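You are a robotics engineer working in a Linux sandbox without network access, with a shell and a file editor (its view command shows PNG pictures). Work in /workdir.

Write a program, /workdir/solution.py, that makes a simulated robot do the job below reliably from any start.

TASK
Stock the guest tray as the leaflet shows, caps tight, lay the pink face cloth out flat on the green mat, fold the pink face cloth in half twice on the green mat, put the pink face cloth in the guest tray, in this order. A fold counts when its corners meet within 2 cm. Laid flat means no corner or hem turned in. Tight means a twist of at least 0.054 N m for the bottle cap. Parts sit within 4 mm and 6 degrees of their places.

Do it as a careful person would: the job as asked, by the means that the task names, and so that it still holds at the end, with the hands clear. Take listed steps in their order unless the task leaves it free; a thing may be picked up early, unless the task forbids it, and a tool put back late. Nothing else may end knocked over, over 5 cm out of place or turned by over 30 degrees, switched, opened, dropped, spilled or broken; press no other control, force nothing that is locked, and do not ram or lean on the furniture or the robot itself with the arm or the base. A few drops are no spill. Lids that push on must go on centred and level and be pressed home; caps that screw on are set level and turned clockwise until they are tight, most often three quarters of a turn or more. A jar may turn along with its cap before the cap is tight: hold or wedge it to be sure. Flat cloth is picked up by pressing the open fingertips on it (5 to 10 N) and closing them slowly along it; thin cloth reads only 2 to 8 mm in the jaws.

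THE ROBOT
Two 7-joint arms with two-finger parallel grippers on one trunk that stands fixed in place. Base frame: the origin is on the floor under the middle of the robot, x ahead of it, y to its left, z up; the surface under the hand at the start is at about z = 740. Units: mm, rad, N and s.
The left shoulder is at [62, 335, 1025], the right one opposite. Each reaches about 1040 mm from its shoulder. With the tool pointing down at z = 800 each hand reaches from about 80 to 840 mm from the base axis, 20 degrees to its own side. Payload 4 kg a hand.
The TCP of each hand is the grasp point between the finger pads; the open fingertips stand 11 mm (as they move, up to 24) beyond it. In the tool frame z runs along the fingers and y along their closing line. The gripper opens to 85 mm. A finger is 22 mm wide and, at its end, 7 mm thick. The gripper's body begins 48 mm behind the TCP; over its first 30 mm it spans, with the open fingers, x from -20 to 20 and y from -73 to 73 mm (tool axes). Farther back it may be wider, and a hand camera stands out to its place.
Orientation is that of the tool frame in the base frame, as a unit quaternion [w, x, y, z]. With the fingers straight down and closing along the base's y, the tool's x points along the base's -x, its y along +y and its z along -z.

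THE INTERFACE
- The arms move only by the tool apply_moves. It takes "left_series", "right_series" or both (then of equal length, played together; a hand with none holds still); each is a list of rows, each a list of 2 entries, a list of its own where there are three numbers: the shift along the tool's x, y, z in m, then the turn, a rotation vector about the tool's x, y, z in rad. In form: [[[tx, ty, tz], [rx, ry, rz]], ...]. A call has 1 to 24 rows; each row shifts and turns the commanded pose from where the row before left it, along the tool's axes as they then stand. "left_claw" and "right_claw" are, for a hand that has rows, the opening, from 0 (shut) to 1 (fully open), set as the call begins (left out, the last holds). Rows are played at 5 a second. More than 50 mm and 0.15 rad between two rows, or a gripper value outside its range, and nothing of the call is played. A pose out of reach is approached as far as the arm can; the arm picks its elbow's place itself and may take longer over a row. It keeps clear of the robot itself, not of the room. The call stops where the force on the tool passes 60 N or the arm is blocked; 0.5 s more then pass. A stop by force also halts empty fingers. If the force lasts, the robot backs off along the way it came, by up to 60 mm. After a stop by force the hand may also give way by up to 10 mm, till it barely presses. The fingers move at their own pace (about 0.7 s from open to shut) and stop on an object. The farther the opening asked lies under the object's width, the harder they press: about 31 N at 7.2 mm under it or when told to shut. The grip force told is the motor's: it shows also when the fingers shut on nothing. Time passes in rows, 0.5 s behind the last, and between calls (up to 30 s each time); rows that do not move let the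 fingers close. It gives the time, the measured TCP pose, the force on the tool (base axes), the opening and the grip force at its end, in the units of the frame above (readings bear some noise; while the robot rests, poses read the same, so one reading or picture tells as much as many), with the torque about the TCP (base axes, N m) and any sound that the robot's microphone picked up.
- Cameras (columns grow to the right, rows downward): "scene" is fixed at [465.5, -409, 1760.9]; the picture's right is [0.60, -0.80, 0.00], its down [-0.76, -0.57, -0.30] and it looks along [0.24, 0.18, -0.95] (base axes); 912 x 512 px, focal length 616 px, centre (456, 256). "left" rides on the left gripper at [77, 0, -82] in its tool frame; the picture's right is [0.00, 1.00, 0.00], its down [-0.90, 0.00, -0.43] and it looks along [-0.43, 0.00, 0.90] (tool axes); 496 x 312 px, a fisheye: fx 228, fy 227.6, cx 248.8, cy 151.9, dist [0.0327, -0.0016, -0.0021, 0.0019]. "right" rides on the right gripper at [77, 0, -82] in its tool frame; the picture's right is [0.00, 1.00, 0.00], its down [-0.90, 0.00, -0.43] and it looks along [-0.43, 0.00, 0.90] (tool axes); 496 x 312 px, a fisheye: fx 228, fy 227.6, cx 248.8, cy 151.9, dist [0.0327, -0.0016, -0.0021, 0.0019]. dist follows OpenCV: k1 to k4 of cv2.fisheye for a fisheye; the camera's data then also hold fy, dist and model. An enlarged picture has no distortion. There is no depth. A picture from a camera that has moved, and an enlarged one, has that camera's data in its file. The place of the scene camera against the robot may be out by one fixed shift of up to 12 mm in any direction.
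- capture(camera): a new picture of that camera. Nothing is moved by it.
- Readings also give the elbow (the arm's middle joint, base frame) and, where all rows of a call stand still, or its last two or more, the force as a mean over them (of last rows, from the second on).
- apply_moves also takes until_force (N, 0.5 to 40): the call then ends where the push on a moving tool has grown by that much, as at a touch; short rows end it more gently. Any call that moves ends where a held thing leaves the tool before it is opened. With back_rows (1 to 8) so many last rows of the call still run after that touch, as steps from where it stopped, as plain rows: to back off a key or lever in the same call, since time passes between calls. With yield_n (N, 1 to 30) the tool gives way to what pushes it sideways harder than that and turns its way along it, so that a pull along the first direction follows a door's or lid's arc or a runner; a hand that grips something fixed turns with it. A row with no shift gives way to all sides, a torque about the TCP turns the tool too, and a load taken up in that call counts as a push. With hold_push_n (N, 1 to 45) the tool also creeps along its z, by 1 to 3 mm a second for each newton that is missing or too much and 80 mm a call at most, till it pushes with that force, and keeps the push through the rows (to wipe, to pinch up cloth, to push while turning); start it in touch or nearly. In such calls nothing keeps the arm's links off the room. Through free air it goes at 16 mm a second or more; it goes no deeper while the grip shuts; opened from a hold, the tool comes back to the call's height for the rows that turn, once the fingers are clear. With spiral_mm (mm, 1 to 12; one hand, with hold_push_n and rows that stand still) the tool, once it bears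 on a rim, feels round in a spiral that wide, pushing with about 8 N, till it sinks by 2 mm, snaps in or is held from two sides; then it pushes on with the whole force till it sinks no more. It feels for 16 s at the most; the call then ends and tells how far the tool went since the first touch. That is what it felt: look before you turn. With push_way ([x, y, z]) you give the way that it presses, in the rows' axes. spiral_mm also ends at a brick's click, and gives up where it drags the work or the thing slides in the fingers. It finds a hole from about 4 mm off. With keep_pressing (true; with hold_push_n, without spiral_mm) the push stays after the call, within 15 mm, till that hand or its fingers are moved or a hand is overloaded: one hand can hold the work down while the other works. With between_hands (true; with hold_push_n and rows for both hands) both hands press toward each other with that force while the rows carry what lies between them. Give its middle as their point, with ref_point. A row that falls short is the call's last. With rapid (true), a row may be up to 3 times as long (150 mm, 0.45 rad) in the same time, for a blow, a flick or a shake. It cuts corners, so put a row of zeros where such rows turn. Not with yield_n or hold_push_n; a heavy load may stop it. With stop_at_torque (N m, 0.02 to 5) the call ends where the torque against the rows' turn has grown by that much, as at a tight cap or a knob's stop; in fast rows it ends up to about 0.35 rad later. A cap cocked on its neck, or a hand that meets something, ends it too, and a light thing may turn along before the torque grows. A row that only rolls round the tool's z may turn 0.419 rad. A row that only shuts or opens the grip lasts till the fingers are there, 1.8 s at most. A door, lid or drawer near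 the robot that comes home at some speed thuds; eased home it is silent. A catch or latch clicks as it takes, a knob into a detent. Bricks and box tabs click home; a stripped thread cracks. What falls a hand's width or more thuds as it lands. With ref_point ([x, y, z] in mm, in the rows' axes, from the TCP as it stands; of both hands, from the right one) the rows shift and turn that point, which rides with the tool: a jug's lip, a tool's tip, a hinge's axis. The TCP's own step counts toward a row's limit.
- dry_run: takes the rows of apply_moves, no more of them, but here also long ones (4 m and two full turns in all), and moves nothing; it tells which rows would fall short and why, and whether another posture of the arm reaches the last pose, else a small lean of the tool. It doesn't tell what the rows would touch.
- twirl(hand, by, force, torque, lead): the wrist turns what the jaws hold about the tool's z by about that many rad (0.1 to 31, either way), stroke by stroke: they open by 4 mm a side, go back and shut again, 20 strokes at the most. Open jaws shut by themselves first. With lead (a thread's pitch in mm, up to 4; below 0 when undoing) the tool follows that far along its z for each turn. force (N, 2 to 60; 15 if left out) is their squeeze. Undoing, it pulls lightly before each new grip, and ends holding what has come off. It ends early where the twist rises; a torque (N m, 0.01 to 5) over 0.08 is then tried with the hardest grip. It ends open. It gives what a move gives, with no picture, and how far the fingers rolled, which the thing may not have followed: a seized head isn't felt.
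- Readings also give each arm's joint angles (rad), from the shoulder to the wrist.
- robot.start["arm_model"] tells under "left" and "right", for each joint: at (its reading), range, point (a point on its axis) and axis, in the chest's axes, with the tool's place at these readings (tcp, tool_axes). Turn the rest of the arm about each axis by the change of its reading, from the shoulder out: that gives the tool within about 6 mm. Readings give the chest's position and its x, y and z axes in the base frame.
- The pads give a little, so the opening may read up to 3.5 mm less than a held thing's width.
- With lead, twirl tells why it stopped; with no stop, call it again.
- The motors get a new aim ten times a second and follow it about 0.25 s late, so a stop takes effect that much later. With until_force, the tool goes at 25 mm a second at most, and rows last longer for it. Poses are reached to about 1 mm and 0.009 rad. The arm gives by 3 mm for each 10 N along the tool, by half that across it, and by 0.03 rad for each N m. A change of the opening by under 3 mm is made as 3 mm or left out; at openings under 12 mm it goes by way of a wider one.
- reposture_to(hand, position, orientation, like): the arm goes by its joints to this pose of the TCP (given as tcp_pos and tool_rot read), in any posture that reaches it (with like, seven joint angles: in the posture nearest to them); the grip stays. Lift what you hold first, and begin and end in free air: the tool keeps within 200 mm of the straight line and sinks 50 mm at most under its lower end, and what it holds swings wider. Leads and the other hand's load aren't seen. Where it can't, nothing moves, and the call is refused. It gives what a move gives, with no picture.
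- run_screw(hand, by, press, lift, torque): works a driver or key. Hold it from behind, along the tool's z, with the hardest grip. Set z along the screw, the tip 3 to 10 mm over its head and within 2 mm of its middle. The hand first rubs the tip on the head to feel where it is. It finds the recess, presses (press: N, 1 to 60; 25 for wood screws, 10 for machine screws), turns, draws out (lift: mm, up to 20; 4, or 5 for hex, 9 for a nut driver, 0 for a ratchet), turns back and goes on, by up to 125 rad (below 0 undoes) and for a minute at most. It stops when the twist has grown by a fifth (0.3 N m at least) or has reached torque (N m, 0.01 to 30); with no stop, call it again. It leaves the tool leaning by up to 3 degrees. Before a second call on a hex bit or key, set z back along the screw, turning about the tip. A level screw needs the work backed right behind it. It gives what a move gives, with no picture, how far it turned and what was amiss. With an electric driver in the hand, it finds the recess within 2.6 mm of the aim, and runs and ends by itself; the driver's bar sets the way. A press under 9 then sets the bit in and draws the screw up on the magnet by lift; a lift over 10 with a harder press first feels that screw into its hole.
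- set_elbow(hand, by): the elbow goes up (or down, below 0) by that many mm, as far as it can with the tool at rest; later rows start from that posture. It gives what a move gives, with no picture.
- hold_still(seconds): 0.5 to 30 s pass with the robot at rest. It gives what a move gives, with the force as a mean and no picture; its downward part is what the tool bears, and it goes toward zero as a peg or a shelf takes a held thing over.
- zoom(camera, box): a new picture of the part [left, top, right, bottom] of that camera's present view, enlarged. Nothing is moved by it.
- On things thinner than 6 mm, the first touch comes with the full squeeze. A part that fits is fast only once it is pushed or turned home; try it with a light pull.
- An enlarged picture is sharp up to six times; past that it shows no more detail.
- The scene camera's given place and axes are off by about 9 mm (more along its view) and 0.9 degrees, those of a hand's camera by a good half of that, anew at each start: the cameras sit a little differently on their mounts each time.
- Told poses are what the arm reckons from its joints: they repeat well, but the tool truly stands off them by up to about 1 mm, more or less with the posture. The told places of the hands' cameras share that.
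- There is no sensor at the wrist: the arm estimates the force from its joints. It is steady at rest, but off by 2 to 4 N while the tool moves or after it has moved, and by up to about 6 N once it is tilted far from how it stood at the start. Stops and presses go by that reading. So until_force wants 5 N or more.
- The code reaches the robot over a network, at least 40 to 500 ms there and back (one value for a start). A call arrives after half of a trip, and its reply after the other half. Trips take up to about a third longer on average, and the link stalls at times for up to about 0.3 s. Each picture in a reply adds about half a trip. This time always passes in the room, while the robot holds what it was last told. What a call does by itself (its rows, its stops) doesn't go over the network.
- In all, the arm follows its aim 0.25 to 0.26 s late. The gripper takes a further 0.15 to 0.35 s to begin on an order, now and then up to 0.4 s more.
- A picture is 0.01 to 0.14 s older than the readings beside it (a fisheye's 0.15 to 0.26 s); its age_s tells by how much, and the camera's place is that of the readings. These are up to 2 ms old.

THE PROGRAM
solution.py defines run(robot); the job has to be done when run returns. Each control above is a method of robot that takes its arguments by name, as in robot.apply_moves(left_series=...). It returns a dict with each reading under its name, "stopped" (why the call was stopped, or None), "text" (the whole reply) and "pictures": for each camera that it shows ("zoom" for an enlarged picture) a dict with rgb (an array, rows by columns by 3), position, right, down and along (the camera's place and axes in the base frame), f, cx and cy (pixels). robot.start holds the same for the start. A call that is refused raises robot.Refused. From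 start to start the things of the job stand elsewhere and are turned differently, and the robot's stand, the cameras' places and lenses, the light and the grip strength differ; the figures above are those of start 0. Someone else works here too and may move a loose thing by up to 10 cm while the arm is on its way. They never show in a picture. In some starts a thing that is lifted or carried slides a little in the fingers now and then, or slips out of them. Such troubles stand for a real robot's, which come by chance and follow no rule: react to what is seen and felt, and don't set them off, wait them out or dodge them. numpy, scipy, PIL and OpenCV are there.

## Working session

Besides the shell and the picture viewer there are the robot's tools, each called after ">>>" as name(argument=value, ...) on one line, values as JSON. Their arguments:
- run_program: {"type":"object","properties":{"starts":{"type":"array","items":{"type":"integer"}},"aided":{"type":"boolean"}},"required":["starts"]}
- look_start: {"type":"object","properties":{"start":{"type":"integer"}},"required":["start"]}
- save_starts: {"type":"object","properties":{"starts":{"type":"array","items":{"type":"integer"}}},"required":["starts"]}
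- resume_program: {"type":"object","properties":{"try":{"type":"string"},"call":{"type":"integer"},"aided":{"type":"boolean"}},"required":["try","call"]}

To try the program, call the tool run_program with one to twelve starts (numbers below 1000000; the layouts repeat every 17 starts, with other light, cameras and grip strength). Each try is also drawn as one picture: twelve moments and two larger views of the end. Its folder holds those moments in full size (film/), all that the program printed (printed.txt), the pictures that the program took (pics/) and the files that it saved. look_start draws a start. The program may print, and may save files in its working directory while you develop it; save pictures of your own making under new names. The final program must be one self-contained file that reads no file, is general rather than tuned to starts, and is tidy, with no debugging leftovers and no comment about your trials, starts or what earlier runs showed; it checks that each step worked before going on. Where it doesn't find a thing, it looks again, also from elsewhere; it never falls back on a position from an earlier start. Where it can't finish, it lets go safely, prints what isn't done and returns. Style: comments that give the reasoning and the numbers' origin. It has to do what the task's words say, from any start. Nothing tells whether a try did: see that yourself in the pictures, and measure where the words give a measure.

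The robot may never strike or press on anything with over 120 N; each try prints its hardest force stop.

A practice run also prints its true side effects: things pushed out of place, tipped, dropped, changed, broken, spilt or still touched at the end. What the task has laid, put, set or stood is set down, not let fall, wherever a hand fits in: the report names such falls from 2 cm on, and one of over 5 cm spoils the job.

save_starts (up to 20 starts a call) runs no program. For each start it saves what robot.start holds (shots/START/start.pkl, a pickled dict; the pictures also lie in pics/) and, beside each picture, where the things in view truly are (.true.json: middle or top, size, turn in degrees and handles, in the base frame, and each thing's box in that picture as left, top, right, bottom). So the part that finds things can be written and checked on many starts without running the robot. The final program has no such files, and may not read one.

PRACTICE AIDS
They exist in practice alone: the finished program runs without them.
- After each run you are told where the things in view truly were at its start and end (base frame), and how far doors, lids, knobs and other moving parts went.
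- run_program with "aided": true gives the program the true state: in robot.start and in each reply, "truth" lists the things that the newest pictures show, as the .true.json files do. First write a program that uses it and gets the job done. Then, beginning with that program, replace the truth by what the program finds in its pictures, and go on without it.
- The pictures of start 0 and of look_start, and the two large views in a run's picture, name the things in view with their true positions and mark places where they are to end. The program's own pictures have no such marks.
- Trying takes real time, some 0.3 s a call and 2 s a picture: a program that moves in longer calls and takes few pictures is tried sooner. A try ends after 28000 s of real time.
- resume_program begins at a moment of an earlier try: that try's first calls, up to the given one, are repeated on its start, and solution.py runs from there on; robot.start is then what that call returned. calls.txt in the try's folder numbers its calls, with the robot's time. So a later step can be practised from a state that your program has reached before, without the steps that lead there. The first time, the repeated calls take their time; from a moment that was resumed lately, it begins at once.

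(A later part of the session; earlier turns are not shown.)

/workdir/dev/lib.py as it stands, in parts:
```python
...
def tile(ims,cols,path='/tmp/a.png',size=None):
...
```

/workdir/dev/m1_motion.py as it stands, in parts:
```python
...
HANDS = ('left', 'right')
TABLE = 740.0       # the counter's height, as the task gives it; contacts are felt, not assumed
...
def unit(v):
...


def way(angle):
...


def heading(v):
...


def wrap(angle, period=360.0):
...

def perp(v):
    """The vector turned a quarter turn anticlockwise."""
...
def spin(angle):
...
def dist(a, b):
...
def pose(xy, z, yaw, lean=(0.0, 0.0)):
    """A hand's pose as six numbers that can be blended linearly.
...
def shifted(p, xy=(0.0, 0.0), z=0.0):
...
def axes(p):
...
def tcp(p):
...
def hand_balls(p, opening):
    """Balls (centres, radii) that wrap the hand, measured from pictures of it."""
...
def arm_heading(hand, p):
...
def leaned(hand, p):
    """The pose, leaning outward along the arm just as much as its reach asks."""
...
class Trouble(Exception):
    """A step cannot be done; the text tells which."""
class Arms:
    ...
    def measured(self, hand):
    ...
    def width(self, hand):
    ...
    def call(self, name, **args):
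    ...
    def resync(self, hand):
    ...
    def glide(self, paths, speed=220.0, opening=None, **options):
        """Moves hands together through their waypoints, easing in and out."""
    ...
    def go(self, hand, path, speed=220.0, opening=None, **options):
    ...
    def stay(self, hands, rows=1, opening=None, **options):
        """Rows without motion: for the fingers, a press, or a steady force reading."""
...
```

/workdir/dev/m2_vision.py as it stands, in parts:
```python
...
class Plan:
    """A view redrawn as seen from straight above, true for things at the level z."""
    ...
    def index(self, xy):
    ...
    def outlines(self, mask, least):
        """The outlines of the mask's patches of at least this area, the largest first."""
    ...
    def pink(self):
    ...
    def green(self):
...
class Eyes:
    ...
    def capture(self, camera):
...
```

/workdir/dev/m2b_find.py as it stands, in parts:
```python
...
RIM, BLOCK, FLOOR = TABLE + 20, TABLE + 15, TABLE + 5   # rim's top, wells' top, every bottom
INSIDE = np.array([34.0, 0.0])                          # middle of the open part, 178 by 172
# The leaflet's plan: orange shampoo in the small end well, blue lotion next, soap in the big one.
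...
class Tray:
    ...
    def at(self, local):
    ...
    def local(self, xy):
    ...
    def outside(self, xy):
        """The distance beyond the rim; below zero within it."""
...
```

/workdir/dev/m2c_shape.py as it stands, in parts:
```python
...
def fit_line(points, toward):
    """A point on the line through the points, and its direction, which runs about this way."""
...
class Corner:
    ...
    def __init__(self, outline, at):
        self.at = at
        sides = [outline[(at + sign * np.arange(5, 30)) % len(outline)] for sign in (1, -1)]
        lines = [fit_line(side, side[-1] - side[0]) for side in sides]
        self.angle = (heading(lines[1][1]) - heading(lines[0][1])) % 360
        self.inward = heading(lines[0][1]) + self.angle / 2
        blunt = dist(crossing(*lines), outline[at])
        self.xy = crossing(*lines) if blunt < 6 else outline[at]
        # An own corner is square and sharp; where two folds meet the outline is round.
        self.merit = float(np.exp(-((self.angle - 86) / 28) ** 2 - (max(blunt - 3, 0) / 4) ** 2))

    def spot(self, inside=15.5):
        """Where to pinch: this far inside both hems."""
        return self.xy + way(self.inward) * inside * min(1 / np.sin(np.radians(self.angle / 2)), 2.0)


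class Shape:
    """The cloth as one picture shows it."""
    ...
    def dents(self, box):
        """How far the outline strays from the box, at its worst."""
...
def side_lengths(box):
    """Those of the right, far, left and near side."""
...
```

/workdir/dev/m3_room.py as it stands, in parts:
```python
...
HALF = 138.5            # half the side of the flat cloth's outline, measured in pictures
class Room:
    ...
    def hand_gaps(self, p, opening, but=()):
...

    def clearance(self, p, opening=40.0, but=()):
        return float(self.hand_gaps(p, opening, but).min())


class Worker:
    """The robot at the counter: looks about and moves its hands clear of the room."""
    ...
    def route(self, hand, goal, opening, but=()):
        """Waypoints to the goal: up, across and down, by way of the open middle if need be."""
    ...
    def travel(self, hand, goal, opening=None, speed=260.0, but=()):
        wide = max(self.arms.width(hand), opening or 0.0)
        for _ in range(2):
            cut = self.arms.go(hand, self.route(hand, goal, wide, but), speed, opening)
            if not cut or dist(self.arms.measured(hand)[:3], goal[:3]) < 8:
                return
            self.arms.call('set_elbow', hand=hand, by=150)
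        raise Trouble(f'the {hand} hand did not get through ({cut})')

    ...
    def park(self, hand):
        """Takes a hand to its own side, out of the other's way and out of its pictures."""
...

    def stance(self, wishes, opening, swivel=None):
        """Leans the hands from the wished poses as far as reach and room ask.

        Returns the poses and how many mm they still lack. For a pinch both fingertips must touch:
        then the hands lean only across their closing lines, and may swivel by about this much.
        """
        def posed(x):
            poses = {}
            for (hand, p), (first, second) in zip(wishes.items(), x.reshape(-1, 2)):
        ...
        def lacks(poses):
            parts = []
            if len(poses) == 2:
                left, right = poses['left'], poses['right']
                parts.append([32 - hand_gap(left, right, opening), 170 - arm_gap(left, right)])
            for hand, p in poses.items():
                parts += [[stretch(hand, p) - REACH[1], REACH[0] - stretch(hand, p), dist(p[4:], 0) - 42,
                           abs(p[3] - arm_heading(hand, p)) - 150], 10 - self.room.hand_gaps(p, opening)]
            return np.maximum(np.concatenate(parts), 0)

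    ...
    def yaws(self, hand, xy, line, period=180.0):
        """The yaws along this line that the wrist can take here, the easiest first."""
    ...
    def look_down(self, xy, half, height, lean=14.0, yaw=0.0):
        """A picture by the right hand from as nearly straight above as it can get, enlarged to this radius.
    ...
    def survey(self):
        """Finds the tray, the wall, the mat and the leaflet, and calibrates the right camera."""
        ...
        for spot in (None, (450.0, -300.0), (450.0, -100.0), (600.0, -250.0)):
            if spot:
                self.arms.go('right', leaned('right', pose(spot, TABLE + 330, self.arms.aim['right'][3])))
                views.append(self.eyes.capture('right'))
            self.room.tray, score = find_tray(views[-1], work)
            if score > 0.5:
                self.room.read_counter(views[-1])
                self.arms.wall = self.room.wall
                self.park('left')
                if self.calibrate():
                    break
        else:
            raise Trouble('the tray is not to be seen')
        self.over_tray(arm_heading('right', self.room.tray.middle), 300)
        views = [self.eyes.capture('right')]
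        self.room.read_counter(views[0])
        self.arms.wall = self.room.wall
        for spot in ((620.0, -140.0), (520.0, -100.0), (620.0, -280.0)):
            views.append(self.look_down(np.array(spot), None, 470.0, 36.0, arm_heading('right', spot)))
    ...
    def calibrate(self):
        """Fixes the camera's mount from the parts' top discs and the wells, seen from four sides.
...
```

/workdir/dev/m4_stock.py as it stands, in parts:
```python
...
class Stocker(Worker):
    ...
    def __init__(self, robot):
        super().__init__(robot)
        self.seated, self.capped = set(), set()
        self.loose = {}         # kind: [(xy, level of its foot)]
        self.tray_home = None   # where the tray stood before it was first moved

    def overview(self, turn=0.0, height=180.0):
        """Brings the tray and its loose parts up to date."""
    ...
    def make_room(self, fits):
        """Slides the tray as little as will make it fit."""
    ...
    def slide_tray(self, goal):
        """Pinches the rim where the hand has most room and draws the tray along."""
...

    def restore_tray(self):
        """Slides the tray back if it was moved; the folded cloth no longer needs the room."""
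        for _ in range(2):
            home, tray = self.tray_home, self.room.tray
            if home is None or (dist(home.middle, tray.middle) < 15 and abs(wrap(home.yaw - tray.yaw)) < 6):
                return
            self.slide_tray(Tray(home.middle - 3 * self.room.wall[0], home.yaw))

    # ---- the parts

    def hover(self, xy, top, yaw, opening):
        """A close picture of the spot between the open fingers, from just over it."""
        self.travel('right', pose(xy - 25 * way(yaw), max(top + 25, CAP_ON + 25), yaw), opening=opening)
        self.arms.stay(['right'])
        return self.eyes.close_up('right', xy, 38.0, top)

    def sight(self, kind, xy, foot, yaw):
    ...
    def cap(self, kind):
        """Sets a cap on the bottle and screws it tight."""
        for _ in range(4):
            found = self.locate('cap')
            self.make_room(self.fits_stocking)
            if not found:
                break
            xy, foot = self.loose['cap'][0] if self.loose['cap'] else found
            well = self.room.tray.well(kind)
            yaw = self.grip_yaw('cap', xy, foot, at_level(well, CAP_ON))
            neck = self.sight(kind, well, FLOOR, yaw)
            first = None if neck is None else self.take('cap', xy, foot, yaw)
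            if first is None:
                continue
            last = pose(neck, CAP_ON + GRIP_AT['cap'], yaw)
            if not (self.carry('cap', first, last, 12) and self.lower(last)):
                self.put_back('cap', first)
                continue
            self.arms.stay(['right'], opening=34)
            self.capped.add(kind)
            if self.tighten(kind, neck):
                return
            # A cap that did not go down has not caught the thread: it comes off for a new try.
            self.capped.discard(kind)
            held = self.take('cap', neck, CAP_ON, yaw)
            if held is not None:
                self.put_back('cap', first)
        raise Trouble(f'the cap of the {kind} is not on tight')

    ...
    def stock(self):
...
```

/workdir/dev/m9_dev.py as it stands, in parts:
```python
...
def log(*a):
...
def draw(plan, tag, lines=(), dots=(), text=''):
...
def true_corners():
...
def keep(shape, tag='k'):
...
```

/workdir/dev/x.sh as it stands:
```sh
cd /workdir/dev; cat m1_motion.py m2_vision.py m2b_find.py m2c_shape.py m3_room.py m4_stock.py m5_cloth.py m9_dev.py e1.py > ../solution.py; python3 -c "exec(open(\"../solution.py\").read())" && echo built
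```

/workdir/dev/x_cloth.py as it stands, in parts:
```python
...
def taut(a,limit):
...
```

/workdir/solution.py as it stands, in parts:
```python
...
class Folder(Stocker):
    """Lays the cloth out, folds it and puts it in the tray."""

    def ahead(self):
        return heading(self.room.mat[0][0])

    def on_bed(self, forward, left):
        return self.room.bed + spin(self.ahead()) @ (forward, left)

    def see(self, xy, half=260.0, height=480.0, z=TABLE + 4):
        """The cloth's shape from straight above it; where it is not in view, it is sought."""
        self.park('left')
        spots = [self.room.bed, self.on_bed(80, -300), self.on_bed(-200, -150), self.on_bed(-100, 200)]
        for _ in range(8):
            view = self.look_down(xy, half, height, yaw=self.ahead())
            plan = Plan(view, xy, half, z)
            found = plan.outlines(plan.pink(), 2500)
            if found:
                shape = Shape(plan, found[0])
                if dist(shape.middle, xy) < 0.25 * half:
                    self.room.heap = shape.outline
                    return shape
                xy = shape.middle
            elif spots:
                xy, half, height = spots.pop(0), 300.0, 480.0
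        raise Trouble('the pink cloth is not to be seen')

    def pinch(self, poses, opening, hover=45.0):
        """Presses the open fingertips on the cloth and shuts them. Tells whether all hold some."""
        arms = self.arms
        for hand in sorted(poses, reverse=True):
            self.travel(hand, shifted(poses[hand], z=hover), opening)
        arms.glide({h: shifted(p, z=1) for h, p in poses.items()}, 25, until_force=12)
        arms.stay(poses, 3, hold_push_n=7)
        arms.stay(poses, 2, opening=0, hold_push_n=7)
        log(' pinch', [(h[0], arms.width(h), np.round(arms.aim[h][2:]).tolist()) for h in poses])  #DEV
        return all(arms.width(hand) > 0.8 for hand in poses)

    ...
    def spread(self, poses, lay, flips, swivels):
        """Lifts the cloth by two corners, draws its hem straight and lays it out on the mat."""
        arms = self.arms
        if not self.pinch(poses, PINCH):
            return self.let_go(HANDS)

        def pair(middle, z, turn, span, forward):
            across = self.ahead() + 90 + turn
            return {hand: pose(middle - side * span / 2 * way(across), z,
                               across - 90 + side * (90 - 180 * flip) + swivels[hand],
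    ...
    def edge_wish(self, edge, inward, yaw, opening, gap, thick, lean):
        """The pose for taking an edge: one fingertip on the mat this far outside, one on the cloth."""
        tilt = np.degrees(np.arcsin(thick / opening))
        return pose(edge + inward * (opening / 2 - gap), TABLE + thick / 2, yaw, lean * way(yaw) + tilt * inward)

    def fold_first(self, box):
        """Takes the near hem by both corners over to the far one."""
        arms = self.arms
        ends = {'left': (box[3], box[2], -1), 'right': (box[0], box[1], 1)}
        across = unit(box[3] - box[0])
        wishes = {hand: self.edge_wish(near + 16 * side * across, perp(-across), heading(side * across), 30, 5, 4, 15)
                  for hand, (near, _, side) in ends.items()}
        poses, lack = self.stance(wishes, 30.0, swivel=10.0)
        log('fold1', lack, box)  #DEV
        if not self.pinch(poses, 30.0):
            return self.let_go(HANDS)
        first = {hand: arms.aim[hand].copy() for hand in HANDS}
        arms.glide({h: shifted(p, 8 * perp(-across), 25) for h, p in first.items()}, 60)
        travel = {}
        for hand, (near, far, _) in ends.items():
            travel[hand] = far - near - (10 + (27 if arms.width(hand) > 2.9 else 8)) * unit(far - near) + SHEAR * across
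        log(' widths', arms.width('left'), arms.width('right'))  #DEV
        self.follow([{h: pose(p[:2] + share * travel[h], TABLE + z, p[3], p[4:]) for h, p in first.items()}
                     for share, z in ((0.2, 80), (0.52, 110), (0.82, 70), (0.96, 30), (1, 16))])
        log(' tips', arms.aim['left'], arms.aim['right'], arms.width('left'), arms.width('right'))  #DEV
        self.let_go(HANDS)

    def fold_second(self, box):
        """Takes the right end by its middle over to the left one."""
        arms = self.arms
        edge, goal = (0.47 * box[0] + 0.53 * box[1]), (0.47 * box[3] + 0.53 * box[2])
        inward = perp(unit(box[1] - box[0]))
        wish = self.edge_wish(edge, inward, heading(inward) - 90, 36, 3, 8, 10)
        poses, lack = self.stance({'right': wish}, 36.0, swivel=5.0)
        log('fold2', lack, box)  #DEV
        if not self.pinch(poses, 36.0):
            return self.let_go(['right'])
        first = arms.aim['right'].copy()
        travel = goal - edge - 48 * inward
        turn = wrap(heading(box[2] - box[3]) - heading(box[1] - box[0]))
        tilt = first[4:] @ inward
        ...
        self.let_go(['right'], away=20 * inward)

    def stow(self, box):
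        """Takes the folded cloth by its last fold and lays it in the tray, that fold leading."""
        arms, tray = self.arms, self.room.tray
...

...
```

```bash
cd /workdir; grep -h taut runs/02[6-9]*/log.txt | awk '{printf "%d ", $2}'; echo; cp -r dev dev_bak1
python3 - <<'P'
import re
def sub(f,a,b,n=1):
    s=open(f).read(); assert s.count(a)>=1,(f,a); open(f,'w').write(s.replace(a,b) if n==0 else s.replace(a,b,n))
f='dev/m2c_shape.py'
sub(f,'''        sides = [outline[(at + sign * np.arange(5, 30)) % len(outline)] for sign in (1, -1)]
        lines = [fit_line(side, side[-1] - side[0]) for side in sides]
''','''        sides = [outline[(at + sign * np.arange(5, 50)) % len(outline)] for sign in (1, -1)]
        lines = [fit_line(side[:25], side[24] - side[0]) for side in sides]
        bend = max(np.std(side @ perp(fit_line(side, side[-1] - side[0])[1])) for side in sides)
''')
sub(f,'''        # An own corner is square and sharp; where two folds meet the outline is round.
        self.merit = float(np.exp(-((self.angle - 86) / 28) ** 2 - (max(blunt - 3, 0) / 4) ** 2))
''','''        # An own corner is square and sharp, between straight hems; where folds meet it is round.
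        flaws = ((self.angle - 92) / 30, max(blunt - 2.5, 0) / 1.8, max(bend - 0.5, 0) / 1.2)
        self.merit = max(float(np.exp(-np.sum(np.square(flaws)))), 0.02)
''')
sub(f,'def spot(self, inside=15.5):','def spot(self, inside):')
f='dev/m3_room.py'
sub(f,'''    def clearance(self, p''','''    def rim_gaps(self, p, opening):
        """The free room between each ball of a hand and the tray's rim or its block of wells."""
        centres, radii = hand_balls(p, opening)
        beyond = self.tray.outside(centres[:, :2])
        within = np.minimum(-5 - beyond, self.tray.local(centres[:, :2])[:, 0] + 55)
        return np.hypot(np.maximum(np.maximum(beyond, within), 0), np.maximum(centres[:, 2] - RIM, 0)) - radii

    def clearance(self, p''')
sub(f,'''        for _ in range(2):
            cut = self.arms.go(hand, self.route(hand, goal, wide, but), speed, opening)''','''        for _ in range(4):
            cut = self.arms.go(hand, self.route(hand, goal, wide, but), speed, opening)''')
sub(f,'''abs(p[3] - arm_heading(hand, p)) - 150], 10 - self.room.hand_gaps(p, opening)]''','''abs(p[3] - arm_heading(hand, p)) - 150],
                          10 - self.room.hand_gaps(p, opening), -self.room.rim_gaps(p, opening)]''')
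sub(f,'''    def stance(self''','''    def unwind(self):
        """Brings the right shoulder out of its mirrored posture, in which it cannot reach far right."""
        arms = self.arms
        if arms.now['right_joint angles'][1] < 0:
            p = pose((450.0, -350.0), TABLE + 290, 0.0)
            arms.go('right', shifted(arms.aim['right'], z=max(p[2] - arms.aim['right'][2], 0)))
            x, y, z, w = Rotation.from_matrix(axes(p)).as_quat()
            try:    # the angles are those of the usual posture at this pose
                arms.call('reposture_to', hand='right', position=tcp(p).tolist(), orientation=[w, x, y, z],
                          like=[0.5, 0.3, 0.6, 1.6, -0.2, 1.3, 0.0])
            except arms.robot.Refused:
                return
            arms.aim['right'] = p
            arms.resync('right')

    def stance(self''')
sub(f,'''                self.park('left')
                if self.calibrate():''','''                self.park('left')
                self.unwind()
                if self.calibrate():''')
f='dev/m4_stock.py'
s=open(f).read()
a=s.index('    def restore_tray'); b=s.index('    # ---- the parts')
s=s[:a]+'''    def restore_tray(self):
        """Slides the tray back if it was moved, as far as the folded cloth leaves room."""
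        for _ in range(2):
            home, tray = self.tray_home or self.room.tray, self.room.tray
            shift, turn = home.middle - 4 * self.room.wall[0] - tray.middle, wrap(home.yaw - tray.yaw)
            stands = [Tray(tray.middle + share * shift, tray.yaw + share * turn) for share in np.linspace(1, 0, 11)]
            goal = next((stand for stand in stands if stand.outside(self.room.heap).min() > 35), tray)
            if dist(goal.middle, tray.middle) < 20 and abs(goal.yaw - tray.yaw) < 10:
                return
            self.slide_tray(goal)

'''+s[b:]
open(f,'w').write(s)
P
cat > dev/m5_cloth.py <<'P'


# ---------------------------------------------------------------- the cloth

FULL = (2 * HALF) ** 2
# Flat, folded once and folded twice: depth and width, by how much a side may be longer, and how
# far the outline may stray from four straight sides. A layer that is off by 20 lengthens a side
# by 10 to 20 or notches a corner by 11; a corner that is turned in leaves a dent of 10 or more.
STAGES = (((2 * HALF, 2 * HALF), 10, 7), ((HALF, 2 * HALF), 14, 11), ((HALF, HALF), 17, 11))


class Folder(Stocker):
    """Lays the cloth out, folds it and puts it in the tray."""

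    def ahead(self):
        return heading(self.room.mat[0][0])

    def on_bed(self, forward, left):
        return self.room.bed + spin(self.ahead()) @ (forward, left)

    def see(self, xy, half=260.0, height=480.0, z=TABLE + 4):
        """The cloth's shape from straight above it; where it is not in view, it is sought."""
        self.park('left')
        spots = [self.room.bed, self.on_bed(80, -300), self.on_bed(-200, -150), self.on_bed(-100, 200)]
        for _ in range(8):
            view = self.look_down(xy, half, height, yaw=self.ahead())
            plan = Plan(view, xy, half, z)
            found = plan.outlines(plan.pink(), 2500)
            if found:
                shape = Shape(plan, found[0])
                if dist(shape.middle, xy) < 0.25 * half:
                    self.room.heap = shape.outline
                    show(self, shape)  #DEV
                    return shape
                xy = shape.middle
            elif spots:
                xy, half, height = spots.pop(0), 300.0, 480.0
        raise Trouble('the pink cloth is not to be seen')

    def is_neat(self, shape, stage, ahead):
        size, longer, dent = STAGES[stage]
        if not 0.85 < shape.area / np.prod(size) < 1.25:
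            return False
        box = shape.box(ahead)
        over = side_lengths(box) - np.tile(size, 2)
        log(' neat?', stage, over, shape.dents(box))  #DEV
        return over.min() > -10 and over.max() < longer and shape.dents(box) < dent

    def is_at(self, shape, stage):
        """Tells whether the cloth lies neatly on the mat at this stage."""
        beyond = max((shape.outline @ normal).max() - offset for normal, offset in self.room.mat)
        log(' beyond', beyond)  #DEV
        return beyond < (10 if stage else 3) and self.is_neat(shape, stage, self.ahead())

    def has_moved(self, shape, xy):
        """Tells whether the cloth under the right hand lies elsewhere than in the earlier picture."""
        self.arms.stay(['right'])
        plan = Plan(self.eyes.capture('right'), xy, 90.0, shape.plan.z, 2.0)
        before = cv2.fillPoly(np.zeros(plan.grey.shape, np.uint8), [plan.index(shape.outline).astype(np.int32)], 1) > 0
        # A band of 14 round the outline is left out: the cloth's sides show in this slanted view.
        wrong = (plan.pink() & ~ndimage.binary_dilation(before, iterations=7)
                 | plan.green() & ndimage.binary_erosion(before, iterations=7))
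        log(' moved?', wrong.sum() * 4, (plan.pink() & before).sum() * 4, (plan.green() & ~before).sum() * 4)  #DEV
        return wrong.sum() * plan.step ** 2 > 500

    def pinch(self, poses, opening, least=0.8, shape=None):
        """Presses the open fingertips on the cloth and shuts them.

        Tells whether each hand holds at least this thickness; if not, the hands have let go again.
        """
        arms = self.arms
        for hand in sorted(poses, reverse=True):
            self.travel(hand, shifted(poses[hand], z=45 if shape or len(poses) > 1 else 70), opening)
        if shape and self.has_moved(shape, poses['right'][:2]):
            return False
        arms.glide({h: shifted(p, z=1) for h, p in poses.items()}, 25, until_force=12)
        arms.stay(poses, 3, hold_push_n=7)
        arms.stay(poses, 2, opening=0, hold_push_n=7)
        log(' pinch', [(h[0], arms.width(h), np.round(arms.aim[h][2:]).tolist()) for h in poses])  #DEV
        if all(arms.width(hand) > least for hand in poses):
            return True
        self.let_go(poses, opening)
        return False

    def let_go(self, hands, opening=30.0, away=(0.0, 0.0)):
        arms = self.arms
        arms.stay(hands, 3, opening=opening)
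        arms.glide({h: leaned(h, shifted(arms.aim[h], away, 60)) for h in hands}, 100)

    def follow(self, wishes, speed=120.0):
        """Moves the hands that hold the cloth through wished poses, as nearly as there is room."""
        steps = [self.stance(wish, 10.0) for wish in wishes]
        if max(lack for _, lack in steps) > 6: log('  lacks', [round(l) for _, l in steps])  #DEV
        self.arms.glide({h: [poses[h] for poses, _ in steps] for h in wishes[0]}, speed)

    # ---- laying it out

    def hold_for(self, first, second, inside):
        """The best way to pinch both ends of a hem: (cost, poses, the way to lay it, ...), or None.

        A pinch leaves the hem as a stub outside the fingers, and the cloth only falls flat if that
        stub leads as it is laid. So the hem is turned to the far side, or else to the near one.
        """
        normal, offset = self.room.mat[1]
        if max(corner.spot(inside) @ normal for corner in (first, second)) > offset + 5:
            return None     # other laundry lies left of the mat and would be caught too
        options = []
        for lay, ends in ((0, {'right': (first, -45), 'left': (second, 45)}),
                          (180, {'left': (first, -45), 'right': (second, 45)})):
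            across = heading(ends['left'][0].xy - ends['right'][0].xy)
            turn = wrap(across - self.ahead() - 90)
            if abs(turn) > 105:
                continue
            for flips in ((0, 0), (0, 1), (1, 0), (1, 1)):      # cameras inward or outward
                wishes = {}
                for hand, flip, side in zip(HANDS, flips, (-1, 1)):
                    corner, off = ends[hand]
                    yaw = self.ahead() + 90 * side + turn
                    yaw += np.clip(wrap(corner.inward + off - yaw), -50, 50)
                    wishes[hand] = pose(corner.spot(inside), TABLE + 4, yaw - 180 * side * flip, 12 * way(yaw))
                poses, lack = self.stance(wishes, 40.0, swivel=25.0)
                swivel = sum(abs(poses[h][3] - wishes[h][3]) for h in HANDS)
                if lack < 5 and swivel < 60:
                    cost = lay / 4 + abs(turn) / 4 + swivel + 15 * sum(flips)
                    options.append((cost, poses, lay, flips, {h: poses[h][3] - wishes[h][3] for h in HANDS}))
                    if swivel < 15:
                        break
        return min(options, key=lambda option: option[0], default=None)

    def spread(self, poses, lay, flips, swivels):
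        """Lifts the cloth by two corners, draws its hem straight and lays it out on the mat."""
        arms = self.arms
        if not self.pinch(poses, 40.0):
            return

        def pair(middle, z, turn, span, forward):
            across = self.ahead() + 90 + turn
            return {hand: pose(middle - side * span / 2 * way(across), z,
                               across - 90 + side * (90 - 180 * flip) + swivels[hand],
                               side * 15 * way(across) + forward * way(self.ahead() + lay))
                    for hand, flip, side in zip(HANDS, flips, (-1, 1))}

        def along(forward):     # a lay toward the robot starts short of the leaflet
            return self.room.bed + (forward + (60 if lay else 0)) * way(self.ahead() + lay)

        left, right = (arms.aim[hand][:2] for hand in HANDS)
        middle, span = (left + right) / 2, dist(left, right) - 4
        turn = wrap(heading(left - right) - self.ahead() - 90)
        arms.glide({h: leaned(h, shifted(arms.aim[h], z=30)) for h in HANDS}, 80)
        # The cloth hangs 250 below the tips, and has to turn clear of the counter.
        self.follow([pair(middle + (along(-200) - middle) * share, TABLE + z, turn * (1 - turned), span, 0)
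                     for share, z, turned in ((0.1, 100, 0), (0.4, 220, 0.15), (0.7, 300, 0.4), (0.9, 310, 0.7), (1, 310, 1))])
        # A hem comes taut at about 250; what gives further is a diagonal, too wide for the mat.
        out = way(self.ahead() + 90) * max(266 - span, 2) / 2
        arms.glide({'left': shifted(arms.aim['left'], out), 'right': shifted(arms.aim['right'], -out)}, 25, until_force=5)
        span = dist(arms.measured('left')[:2], arms.measured('right')[:2]) - 8
        log(' taut', span + 8, arms.width('left'), arms.width('right'))  #DEV
        self.follow([pair(along(-235), TABLE + 300, 0, span, 10)], 60)
        arms.stay(HANDS, 4)
        # The lower hem comes down first and is dragged out; the tips end 23 short of the hem they hold.
        self.follow([pair(along(forward), TABLE + z, 0, span, lean)
                     for forward, z, lean in ((-190, 260, 10), (-60, 150, 10), (70, 35, 20), (114, 12, 20))])
        self.let_go(HANDS)

    def tow(self, spot, line, high=False):
        """Pinches the cloth's top layer and draws it across the mat. Tells whether there was room to try."""
        options = [self.stance({'right': pose(spot, TABLE + 4, yaw)}, 46.0, swivel=60.0)
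                   for yaw in self.yaws('right', spot, line)]
        poses, lack = min(options, key=lambda option: option[1])
        if lack > 6:
            return False
        log('tow', spot, high)  #DEV
        if self.pinch(poses, 46.0):
            start = self.arms.aim['right']
            # Hung by one point, the cloth is up to 390 long; it is then free of the tray and falls open.
            path = ([(start, 45), (start, 380), (self.on_bed(60, -90), 380), (self.on_bed(60, -90), 200)] if high
                    else [(start, 45), (self.on_bed(110, -130), 70)])
            path += [(self.on_bed(40, 0), 60), (self.on_bed(-50, 85), 40), (self.on_bed(-70, 100), 15)]
            self.follow([{'right': pose(xy, TABLE + z, start[3])} for xy, z in path])
            self.let_go(['right'])
        return True

    def rearrange(self, shape, tries):
        """Tows the cloth by a likely corner, by another one after each try that did not help."""
        hems, (normal, offset) = shape.hems(), self.room.mat[1]
        corners = sorted(hems[0][1:], key=lambda corner: -corner.xy[1]) if hems else []
        corners += sorted((c for c in shape.corners() if all(c.at != other.at for other in corners)),
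                          key=lambda corner: -corner.merit)
        holds = [(c.spot(20.0), c.inward + 90) for c in corners if c.xy @ normal < offset + 15]
        holds = holds[tries:] + [(shape.middle, 90.0)] + holds[:tries]
        high = tries > 1 or self.room.tray.outside(shape.outline).min() < -5
        if not any(self.tow(spot, line, high) for spot, line in holds):
            raise Trouble('the cloth is out of reach')

    def lay_flat(self, doubled):
        """Returns the flat cloth's shape. doubled tells that it may lie in two layers."""
        xy, tows = self.room.bed if self.room.heap is None else self.room.heap.mean(0), 0
        for count in range(14):
            shape = self.see(xy)
            if self.is_at(shape, 0):
                return shape
            # A pinch over the edge takes every layer; with both fingertips on the cloth, only the top one.
            doubled = doubled and shape.area < 0.68 * FULL
            holds = [(merit * np.exp(-hold[0] / 80), hold) for merit, first, second in shape.hems()[:5] if merit > 0.03
                     for hold in [self.hold_for(first, second, 32.0 if doubled else 15.5)] if hold]
            log('holds', doubled, shape.area / FULL, [(round(m, 2), round(h[0]), h[2], h[3]) for m, h in holds])  #DEV
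            if holds and not (count % 5 == 4 and shape.area < 0.8 * FULL):
                self.spread(*max(holds, key=lambda hold: hold[0])[1][1:])
                xy, tows, doubled = self.room.bed, 0, not doubled
            else:
                self.rearrange(shape, tows)
                xy, tows, doubled = self.room.bed, tows + 1, False
        raise Trouble('the cloth does not come to lie flat')

    # ---- folding

    def edge_wish(self, edge, inward, yaw, opening, gap, thick, lean):
        """The pose for taking an edge: one fingertip on the mat this far outside, one on the cloth."""
        tilt = np.degrees(np.arcsin(thick / opening))
        return pose(edge + inward * (opening / 2 - gap), TABLE + thick / 2, yaw, lean * way(yaw) + tilt * inward)

    def fold_first(self, shape):
        """Takes the near hem by both corners over to the far one."""
        arms, box = self.arms, shape.box(self.ahead())
        ends = {'left': (box[3], box[2], -1), 'right': (box[0], box[1], 1)}
        across = unit(box[3] - box[0])
        inward = perp(-across)
        poses, lack = self.stance({hand: self.edge_wish(near + 16 * side * across, inward, heading(side * across), 38, 5, 4, 15)
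                                   for hand, (near, _, side) in ends.items()}, 38.0, swivel=10.0)
        log('fold1', lack, box)  #DEV
        if not self.pinch(poses, 38.0, 2.0, shape):
            return
        first = {hand: arms.aim[hand].copy() for hand in HANDS}
        arms.glide({h: shifted(p, 8 * inward, 25) for h, p in first.items()}, 60)
        # The tips start 14 inside the hem, a stub of 28 falls out ahead of them, and the pinch has
        # drawn the cloth 9 nearer: 51 less than the side. The hands part by 4 to keep the hem taut.
        travel = {hand: far - near - 51 * unit(far - near) + (1 - 2 * side) * across
                  for hand, (near, far, side) in ends.items()}
        self.follow([{h: pose(p[:2] + share * travel[h], TABLE + z, p[3], p[4:]) for h, p in first.items()}
                     for share, z in ((0.2, 70), (0.52, 100), (0.82, 65), (0.96, 30), (1, 16))])
        self.let_go(HANDS)

    def fold_second(self, shape):
        """Takes the right end by its middle over to the left one."""
        arms, box = self.arms, shape.box(self.ahead())
        edge, goal = (0.47 * box[0] + 0.53 * box[1]), (0.47 * box[3] + 0.53 * box[2])
        inward = perp(unit(box[1] - box[0]))
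        poses, lack = self.stance({'right': self.edge_wish(edge, inward, heading(inward) - 90, 38, 4, 8, 10)}, 38.0, swivel=5.0)
        log('fold2', lack, box)  #DEV
        if not self.pinch(poses, 38.0, 3.6, shape):     # one layer alone reads under 3.5
            return
        first = arms.aim['right'].copy()
        travel = goal - edge - 58 * inward
        turn = wrap(heading(box[2] - box[3]) - heading(box[1] - box[0]))
        tilt = first[4:] @ inward
        self.follow([{'right': pose(first[:2] + share * travel, TABLE + z, first[3] + share * turn,
                                    first[4:] - share * (25 + tilt) * inward)}
                     for share, z in ((0.03, 30), (0.2, 80), (0.5, 110), (0.8, 80), (0.96, 50), (1, 35))])
        log(' tips', arms.aim['right'], arms.width('right'))  #DEV
        self.let_go(['right'], away=20 * inward)

    def stow(self, shape):
        """Takes the folded cloth by its last fold and lays it in the tray, that fold leading."""
        arms, tray, box = self.arms, self.room.tray, shape.box(self.ahead())
        edge, inward = (box[0] + box[1]) / 2, perp(unit(box[1] - box[0]))
        wish = self.edge_wish(edge, inward, heading(inward) - 90, 55, 3, 14, 10)
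        poses, lack = self.stance({'right': wish}, 55.0, swivel=5.0)
        middle = tray.at(INSIDE)
        options = []
        for lead in tray.yaw + np.arange(0, 360, 90):
            yaw = poses['right'][3] + wrap(lead - heading(-inward))
            wishes = [{'right': pose(middle + forward * way(lead), FLOOR + z, yaw, 10 * way(yaw) + 12 * -way(lead))}
                      for forward, z in ((-85, 190), (-85, 145), (-40, 80), (20, 25), (38, 15))]
            ends = self.stance(wishes[-1], 50.0)
            options.append((ends[1] * 10 + dist(ends[0]['right'][4:], wishes[-1]['right'][4:]) + abs(yaw) / 30, lead, wishes))
        _, lead, wishes = min(options, key=lambda option: option[0])
        log('stow', lack, box, [round(o[0]) for o in options], lead - tray.yaw)  #DEV
        if not self.pinch(poses, 55.0, 3.6, shape):
            return
        first = arms.aim['right'].copy()
        lifts = [{'right': pose(first[:2] + forward * inward, TABLE + z, first[3], first[4:])}
                 for forward, z in ((10, 45), (70, 155), (70, 195))]
        self.follow(lifts + wishes[:1])
        arms.stay(['right'], 3)
        self.follow(wishes[1:], 100)
        log(' tips', arms.aim['right'], arms.width('right'))  #DEV
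        self.let_go(['right'], 50.0, 5 * way(lead))

    def is_stowed(self, shape):
        tray = self.room.tray
        over = (np.abs(tray.local(shape.outline) - INSIDE) - INSIDE_HALF).max()
        log(' stowed?', over, tray.local(shape.middle) - INSIDE)  #DEV
        return over < 4 and self.is_neat(shape, 2, tray.yaw)

    def do_cloth(self):
        """Lays the cloth flat, folds it twice and stows it, going back as far as each look asks."""
        stage, doubled = None, False
        for _ in range(12):
            if stage is None:
                self.overview()
                self.make_room(self.fits_folding)
                self.unwind()
                mark(self, 'flat')  #DEV
                shape, stage, doubled = self.lay_flat(doubled), 0, True
            self.done = 2 + min(stage, 2) // 2
            mark(self, f'stage{stage}', shape)  #DEV
            if stage == 0:
                self.fold_first(shape)
                shape = self.see(self.on_bed(70, 0), 200.0, 400.0, TABLE + 8)
            elif stage == 1:
                self.fold_second(shape)
                shape = self.see(self.on_bed(70, 70), 180.0, 360.0, TABLE + 12)
            else:
                self.overview()
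                self.restore_tray()
                mark(self, 'stow', shape)  #DEV
                self.stow(shape)
                shape = self.see(self.room.tray.at(INSIDE), 180.0, 360.0, FLOOR + 12)
                if self.is_stowed(shape):
                    return
                shape = self.see(shape.middle, 180.0, 360.0, TABLE + 12)
            stage = next((s for s in (stage + 1, stage) if s < 3 and self.is_at(shape, s)), None)
        raise Trouble('the cloth does not stay neat')
P
python3 - <<'P'
def sub(f,a,b,n=1):
    s=open(f).read(); assert s.count(a)>=1,(f,a); open(f,'w').write(s.replace(a,b,n))
sub('/workdir/dev/m2b_find.py','''INSIDE = np.array([34.0, 0.0])                          # middle of the open part, 178 by 172''','''INSIDE, INSIDE_HALF = np.array([34.0, 0.0]), np.array([89.0, 86.0])     # the open part''')
P
cat >> dev/m9_dev.py <<'P'
def show(w, shape):
    c = true_corners()
    hems = shape.hems()
    draw(shape.plan, 'cloth', [shape.outline] + [[a.xy, b.xy] for _, a, b in hems[:1]], [[k.xy for k in shape.corners()], c], ' '.join(f'{h[0]:.2f}' for h in hems[:4])); keep(shape)
    if c.any():
        c = c[np.argsort(c[:, 2])]; d = np.linalg.norm(c[:, None, :2] - c[:, :2], axis=2)
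        log('C', w.arms.now['clock'], np.round(c[0]), np.round(c[1:] - c[0]), 'spread', d.max())
def mark(w, tag, shape=None):
    import pickle
    log('MARK', tag, w.arms.now['clock'])
    a = w.arms
    st = dict(room={k: (('T', v.middle, v.yaw) if isinstance(v, Tray) else v) for k, v in w.room.__dict__.items()}, fix=w.eyes.fix, aim=a.aim, adrift=a.adrift, wall=a.wall, topped=a.topped,
              seated=w.seated, capped=w.capped, home=w.tray_home and (w.tray_home.middle, w.tray_home.yaw), clock=a.now['clock'], outline=shape and shape.outline[::3], z=shape and shape.plan.z)
    if st['room']['heap'] is not None: st['room']['heap'] = st['room']['heap'][::4]
    pickle.dump(st, open(f"mark_{tag}_{a.now['clock']:.0f}.pkl", 'wb'))
def revive(robot):
    import pickle, base64, types
    sts = pickle.loads(base64.b64decode(STATES))
    st = min(sts, key=lambda s: abs(s['clock'] - robot.start['clock']) + dist(tcp(s['aim']['right']), robot.start['right_tcp_pos']))
    w = Folder(robot); a = w.arms
    w.room.__dict__.update({k: (Tray(v[1], v[2]) if isinstance(v, tuple) and isinstance(v[0], str) else v) for k, v in st['room'].items()})
    w.eyes.fix, a.aim, a.adrift, a.wall, a.topped, w.seated, w.capped = (st[k] for k in ('fix', 'aim', 'adrift', 'wall', 'topped', 'seated', 'capped'))
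    w.tray_home = st['home'] and Tray(*st['home'])
    log('revived', st['clock'], robot.start['clock'])
    return w, (None if st['outline'] is None else Shape(types.SimpleNamespace(z=st['z']), st['outline']))
P
cat > dev/m6_run.py <<'P'


# ---------------------------------------------------------------- the job

STEPS = ('stocking the tray', 'laying the cloth flat', 'folding the cloth', 'putting the cloth in the tray')


def let_go_safely(worker):
    """Lowers whatever a hand still holds till it bears, opens, and lifts the hand clear."""
    arms = worker.arms
    for hand in HANDS:
        arms.resync(hand)
        if arms.now[hand + '_grip_force'] > 5 and arms.width(hand) > 0.5:
            arms.go(hand, shifted(arms.aim[hand], z=TABLE + 10 - arms.aim[hand][2]), 25, until_force=6)
        arms.stay([hand], 3, opening=arms.width(hand) + 12)
        arms.go(hand, leaned(hand, shifted(arms.aim[hand], z=max(Worker.OVER + 40 - arms.aim[hand][2], 0))), 100)


def run(robot):
    worker = Folder(robot)
    try:
        worker.survey()
        worker.stock()
        worker.do_cloth()
        print('Done.')
    except (Trouble, robot.Refused) as trouble:
        print(f'Not done: {", ".join(STEPS[worker.done:])}; {trouble}.')
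        let_go_safely(worker)
P
sed -i 's/        self.seated, self.capped = set(), set()/        self.done = 0           # how many of the task'"'"'s steps are behind us\n        self.seated, self.capped = set(), set()/' dev/m4_stock.py
echo "" > dev/e1.py
echo 'cd /workdir/dev; cat m1_motion.py m2_vision.py m2b_find.py m2c_shape.py m3_room.py m4_stock.py m5_cloth.py m6_run.py m9_dev.py e1.py > ../solution.py; python3 -c "exec(open(\"../solution.py\").read())" && echo built' > dev/x.sh
cat > dev/e1.py <<'P'
def run(robot):
    w=Folder(robot)
    w.survey()
    log(robot.start['right_joint angles'], w.arms.now['right_joint angles'])
P
bash dev/x.sh
```

```text
230 229 174 169 182 221 246 220 244 219 246 223 222 248 245 246 242 238 220 250 293 252 210 223 225 246 247 231 233 232 237 236 227 231 224 226 229 221 216 230 231 234 244 231 227 226 234 230 226 226 231 
built
```

>>> run_program(starts=[6,12], aided=true)

```text
start 6: the program ran to its end; ended at 51 s after 24 calls; force stops 0; side effects: none; picture: runs/031_start6/film.png
truly, at the start (base frame, mm): guest tray middle [454.0, -337.0, 750.0], turned 139.0 degrees; little shampoo bottle middle [362.0, -316.0, 780.0], turned 139.0 degrees; little lotion bottle middle [436.0, -382.0, 780.0], turned 139.0 degrees; round soap middle [423.0, -254.0, 757.0], turned 139.0 degrees; bottle cap middle [433.0, -318.0, 753.0], turned 139.0 degrees; bottle cap middle [502.0, -312.0, 753.0], turned 139.0 degrees; pink face cloth middle [787.0, -401.0, 762.0], its own corners [[798.0, -322.0, 744.0], [735.0, -400.0, 743.0], [794.0, -541.0, 743.0], [870.0, -330.0, 744.0]], 32% lying open; green mat top [640.0, -115.0, 740.0], turned -90.0 degrees; guest tray inside top [429.0, -314.0, 745.0],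 turned 139.0 degrees; yellow t-shirt middle [624.0, 155.0, 763.0], its own corners (two of the hem, then the upper outer ends) [[535.0, 135.0, 742.0], [605.0, 76.0, 755.0], [679.0, 67.0, 751.0], [589.0, 256.0, 741.0]], the middle of its top edge [731.0, 122.0, 754.0], 24% lying open
truly, at the end (base frame, mm): guest tray middle [454.0, -337.0, 750.0], turned 139.0 degrees; little shampoo bottle middle [362.0, -316.0, 780.0], turned 139.0 degrees; little lotion bottle middle [436.0, -382.0, 780.0], turned 139.0 degrees; round soap middle [423.0, -254.0, 757.0], turned 139.0 degrees; bottle cap middle [433.0, -318.0, 753.0], turned 139.0 degrees; bottle cap middle [502.0, -312.0, 753.0], turned 139.0 degrees; pink face cloth middle [787.0, -401.0, 762.0], its own corners [[798.0, -322.0, 744.0], [735.0, -400.0, 743.0], [794.0, -541.0, 743.0], [870.0, -330.0, 744.0]], 32% lying open; green mat top [640.0, -115.0, 740.0], turned -90.0 degrees; guest tray inside top [429.0, -314.0, 745.0], turned 139.0 degrees; folded blue t-shirt middle [611.0, 394.0, 770.0], turned -89.0 degrees; folded blue t-shirt middle [607.0, 387.0, 750.0], turned -91.0 degrees; yellow t-shirt middle [624.0, 155.0, 763.0], its own corners (two of the hem, then the upper outer ends) [[535.0, 135.0, 742.0], [605.0, 76.0, 755.0], [679.0, 67.0, 751.0], [589.0, 256.0, 741.0]], the middle of its top edge [731.0, 122.0, 754.0], 24% lying open; guest tray leaflet middle [935.0, -15.0, 873.0], turned -87.0 degrees

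start 12: the program ran to its end; ended at 49 s after 24 calls; force stops 0; side effects: none; picture: runs/031_start12/film.png
truly, at the start (base frame, mm): guest tray middle [495.0, -411.0, 750.0], turned 33.0 degrees; little shampoo bottle middle [540.0, -328.0, 780.0], turned 33.0 degrees; little lotion bottle middle [456.0, -381.0, 780.0], turned 33.0 degrees; round soap middle [583.0, -404.0, 757.0], turned 33.0 degrees; bottle cap middle [518.0, -396.0, 753.0], turned 33.0 degrees; bottle cap middle [505.0, -464.0, 753.0], turned 33.0 degrees; pink face cloth middle [752.0, -358.0, 761.0], its own corners [[778.0, -286.0, 745.0], [699.0, -349.0, 743.0], [731.0, -499.0, 743.0], [849.0, -303.0, 744.0]], 34% lying open; green mat top [640.0, -115.0, 740.0], turned -90.0 degrees; guest tray inside top [523.0, -393.0, 745.0], turned 33.0 degrees; yellow t-shirt middle [624.0, 155.0, 763.0], its own corners (two of the hem, then the upper outer ends) [[535.0, 135.0, 742.0], [605.0, 76.0, 755.0], [679.0, 67.0, 751.0], [589.0, 256.0, 741.0]], the middle of its top edge [731.0, 122.0, 754.0], 24% lying open
truly, at the end (base frame, mm): guest tray middle [495.0, -411.0, 750.0], turned 33.0 degrees; little shampoo bottle middle [540.0, -328.0, 780.0], turned 33.0 degrees; little lotion bottle middle [456.0, -381.0, 780.0], turned 33.0 degrees; round soap middle [583.0, -404.0, 757.0], turned 33.0 degrees; bottle cap middle [518.0, -396.0, 753.0], turned 33.0 degrees; bottle cap middle [505.0, -464.0, 753.0], turned 33.0 degrees; pink face cloth middle [752.0, -358.0, 761.0], its own corners [[778.0, -286.0, 745.0], [699.0, -349.0, 743.0], [731.0, -499.0, 743.0], [849.0, -303.0, 744.0]], 34% lying open; green mat top [640.0, -115.0, 740.0], turned -90.0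 degrees; guest tray inside top [523.0, -393.0, 745.0], turned 33.0 degrees; folded blue t-shirt middle [611.0, 394.0, 770.0], turned -89.0 degrees; folded blue t-shirt middle [607.0, 387.0, 750.0], turned -91.0 degrees; yellow t-shirt middle [624.0, 155.0, 763.0], its own corners (two of the hem, then the upper outer ends) [[535.0, 135.0, 742.0], [605.0, 76.0, 755.0], [679.0, 67.0, 751.0], [589.0, 256.0, 741.0]], the middle of its top edge [731.0, 122.0, 754.0], 24% lying open; guest tray leaflet middle [898.0, -40.0, 873.0], turned -100.0 degrees
```

```bash
cd /workdir; for s in 6 12; do tail -1 runs/031_start$s/log.txt; head -7 runs/031_start$s/trace.txt | cut -c1-330; done
cat > dev/e1.py <<'P'
P
bash dev/x.sh
```

```text
[-1.7, -0.508, -0.862, 1.925, -0.377, 1.562, -2.234] [0.496, 0.225, 0.218, 1.628, -0.112, 0.674, 0.098]
[2/1.3] apply l [542.6, -30.6, 1037.5, -180.0, 0.0, 0.0] F [0.0, 0.2, -0.1] Tz -0.02 w 85.1 0.0 E [308, 174, 1327]  
[2/1.3] apply r [278.3, -366.0, 1052.3, -180.0, 0.0, -0.1] F [-0.2, 0.1, 0.2] Tz -0.01 w 85.1 0.0 E [79, -122, 1390]  
[10/7.2] apply l [329.6, 289.5, 971.0, -8.4, -0.1, -0.3] F [-0.2, -1.1, -0.1] Tz -0.1 w 85.1 0.1 E [53, 339, 1445]  
[12/8.1] apply r [278.3, -366.0, 1052.3, -180.0, 0.0, -0.1] F [-0.7, -0.7, -0.2] Tz -0.11 w 85.1 0.0 E [79, -122, 1390]  
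[22/15.9] repos r [449.6, -350.0, 1030.2, -0.2, 0.2, -0.0] F [-1.3, -0.5, 1.1] Tz -0.31 w 85.1 0.0 E [146, -300, 1436] {'position': [450.0, -350.0, 1054.0], 'orientation': [np.float64(0.0), np.float64(1.0), np.float64(0.0), np.float64(0.0)], 'like': [0.5, 0.3, 0.6, 1.6, -0.2, 1.3, 0.0]} 
[29/20.8] apply r [460.0, -343.6, 959.7, -151.6, -0.1, -0.0] F [-0.8, 0.7, 2.9] Tz 0.02 w 85.1 0.0 E [195, -220, 1408]  
[30/21.7] apply r [460.0, -343.6, 960.1, -151.5, 0.0, 0.0] F [-0.7, 0.8, 2.9] Tz 0.04 w 85.1 0.0 E [195, -220, 1408]  
[-1.442, -0.396, -0.731, 2.021, -0.264, 1.428, -2.353] [0.468, 0.222, 0.18, 1.63, -0.086, 0.668, 0.077]
[1/0.8] apply l [374.7, -32.3, 1059.9, -180.0, 0.0, 0.0] F [0.0, -0.2, 0.1] Tz 0.01 w 85.1 0.0 E [174, 209, 1411]  
[1/0.8] apply r [255.4, -382.2, 1031.3, -180.0, 0.0, 0.0] F [0.0, 0.0, 0.0] Tz 0.0 w 85.1 0.1 E [32, -166, 1411]  
[9/6.4] apply l [330.2, 290.3, 970.0, -8.3, 0.1, -0.2] F [-0.2, -1.0, -0.1] Tz -0.02 w 85.1 0.0 E [54, 341, 1445]  
[11/7.2] apply r [255.4, -382.2, 1031.3, -180.0, 0.0, 0.0] F [-0.4, 0.6, -0.4] Tz 0.01 w 85.1 0.0 E [32, -166, 1411]  
[22/15.3] repos r [450.4, -349.7, 1029.8, -0.1, 0.1, -0.0] F [-1.5, -1.3, 0.5] Tz -0.04 w 85.1 0.1 E [148, -301, 1435] {'position': [450.0, -350.0, 1054.0], 'orientation': [np.float64(0.0), np.float64(1.0), np.float64(0.0), np.float64(0.0)], 'like': [0.5, 0.3, 0.6, 1.6, -0.2, 1.3, 0.0]} 
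[29/20.4] apply r [495.3, -407.8, 960.6, -160.0, -0.2, 0.1] F [-2.5, 0.1, -1.0] Tz 0.05 w 85.1 0.0 E [259, -220, 1379]  
[31/21.2] apply r [495.5, -408.0, 960.3, -159.9, -0.1, 0.1] F [-2.8, 0.2, -0.8] Tz 0.06 w 85.1 0.1 E [259, -220, 1379]  
built
```

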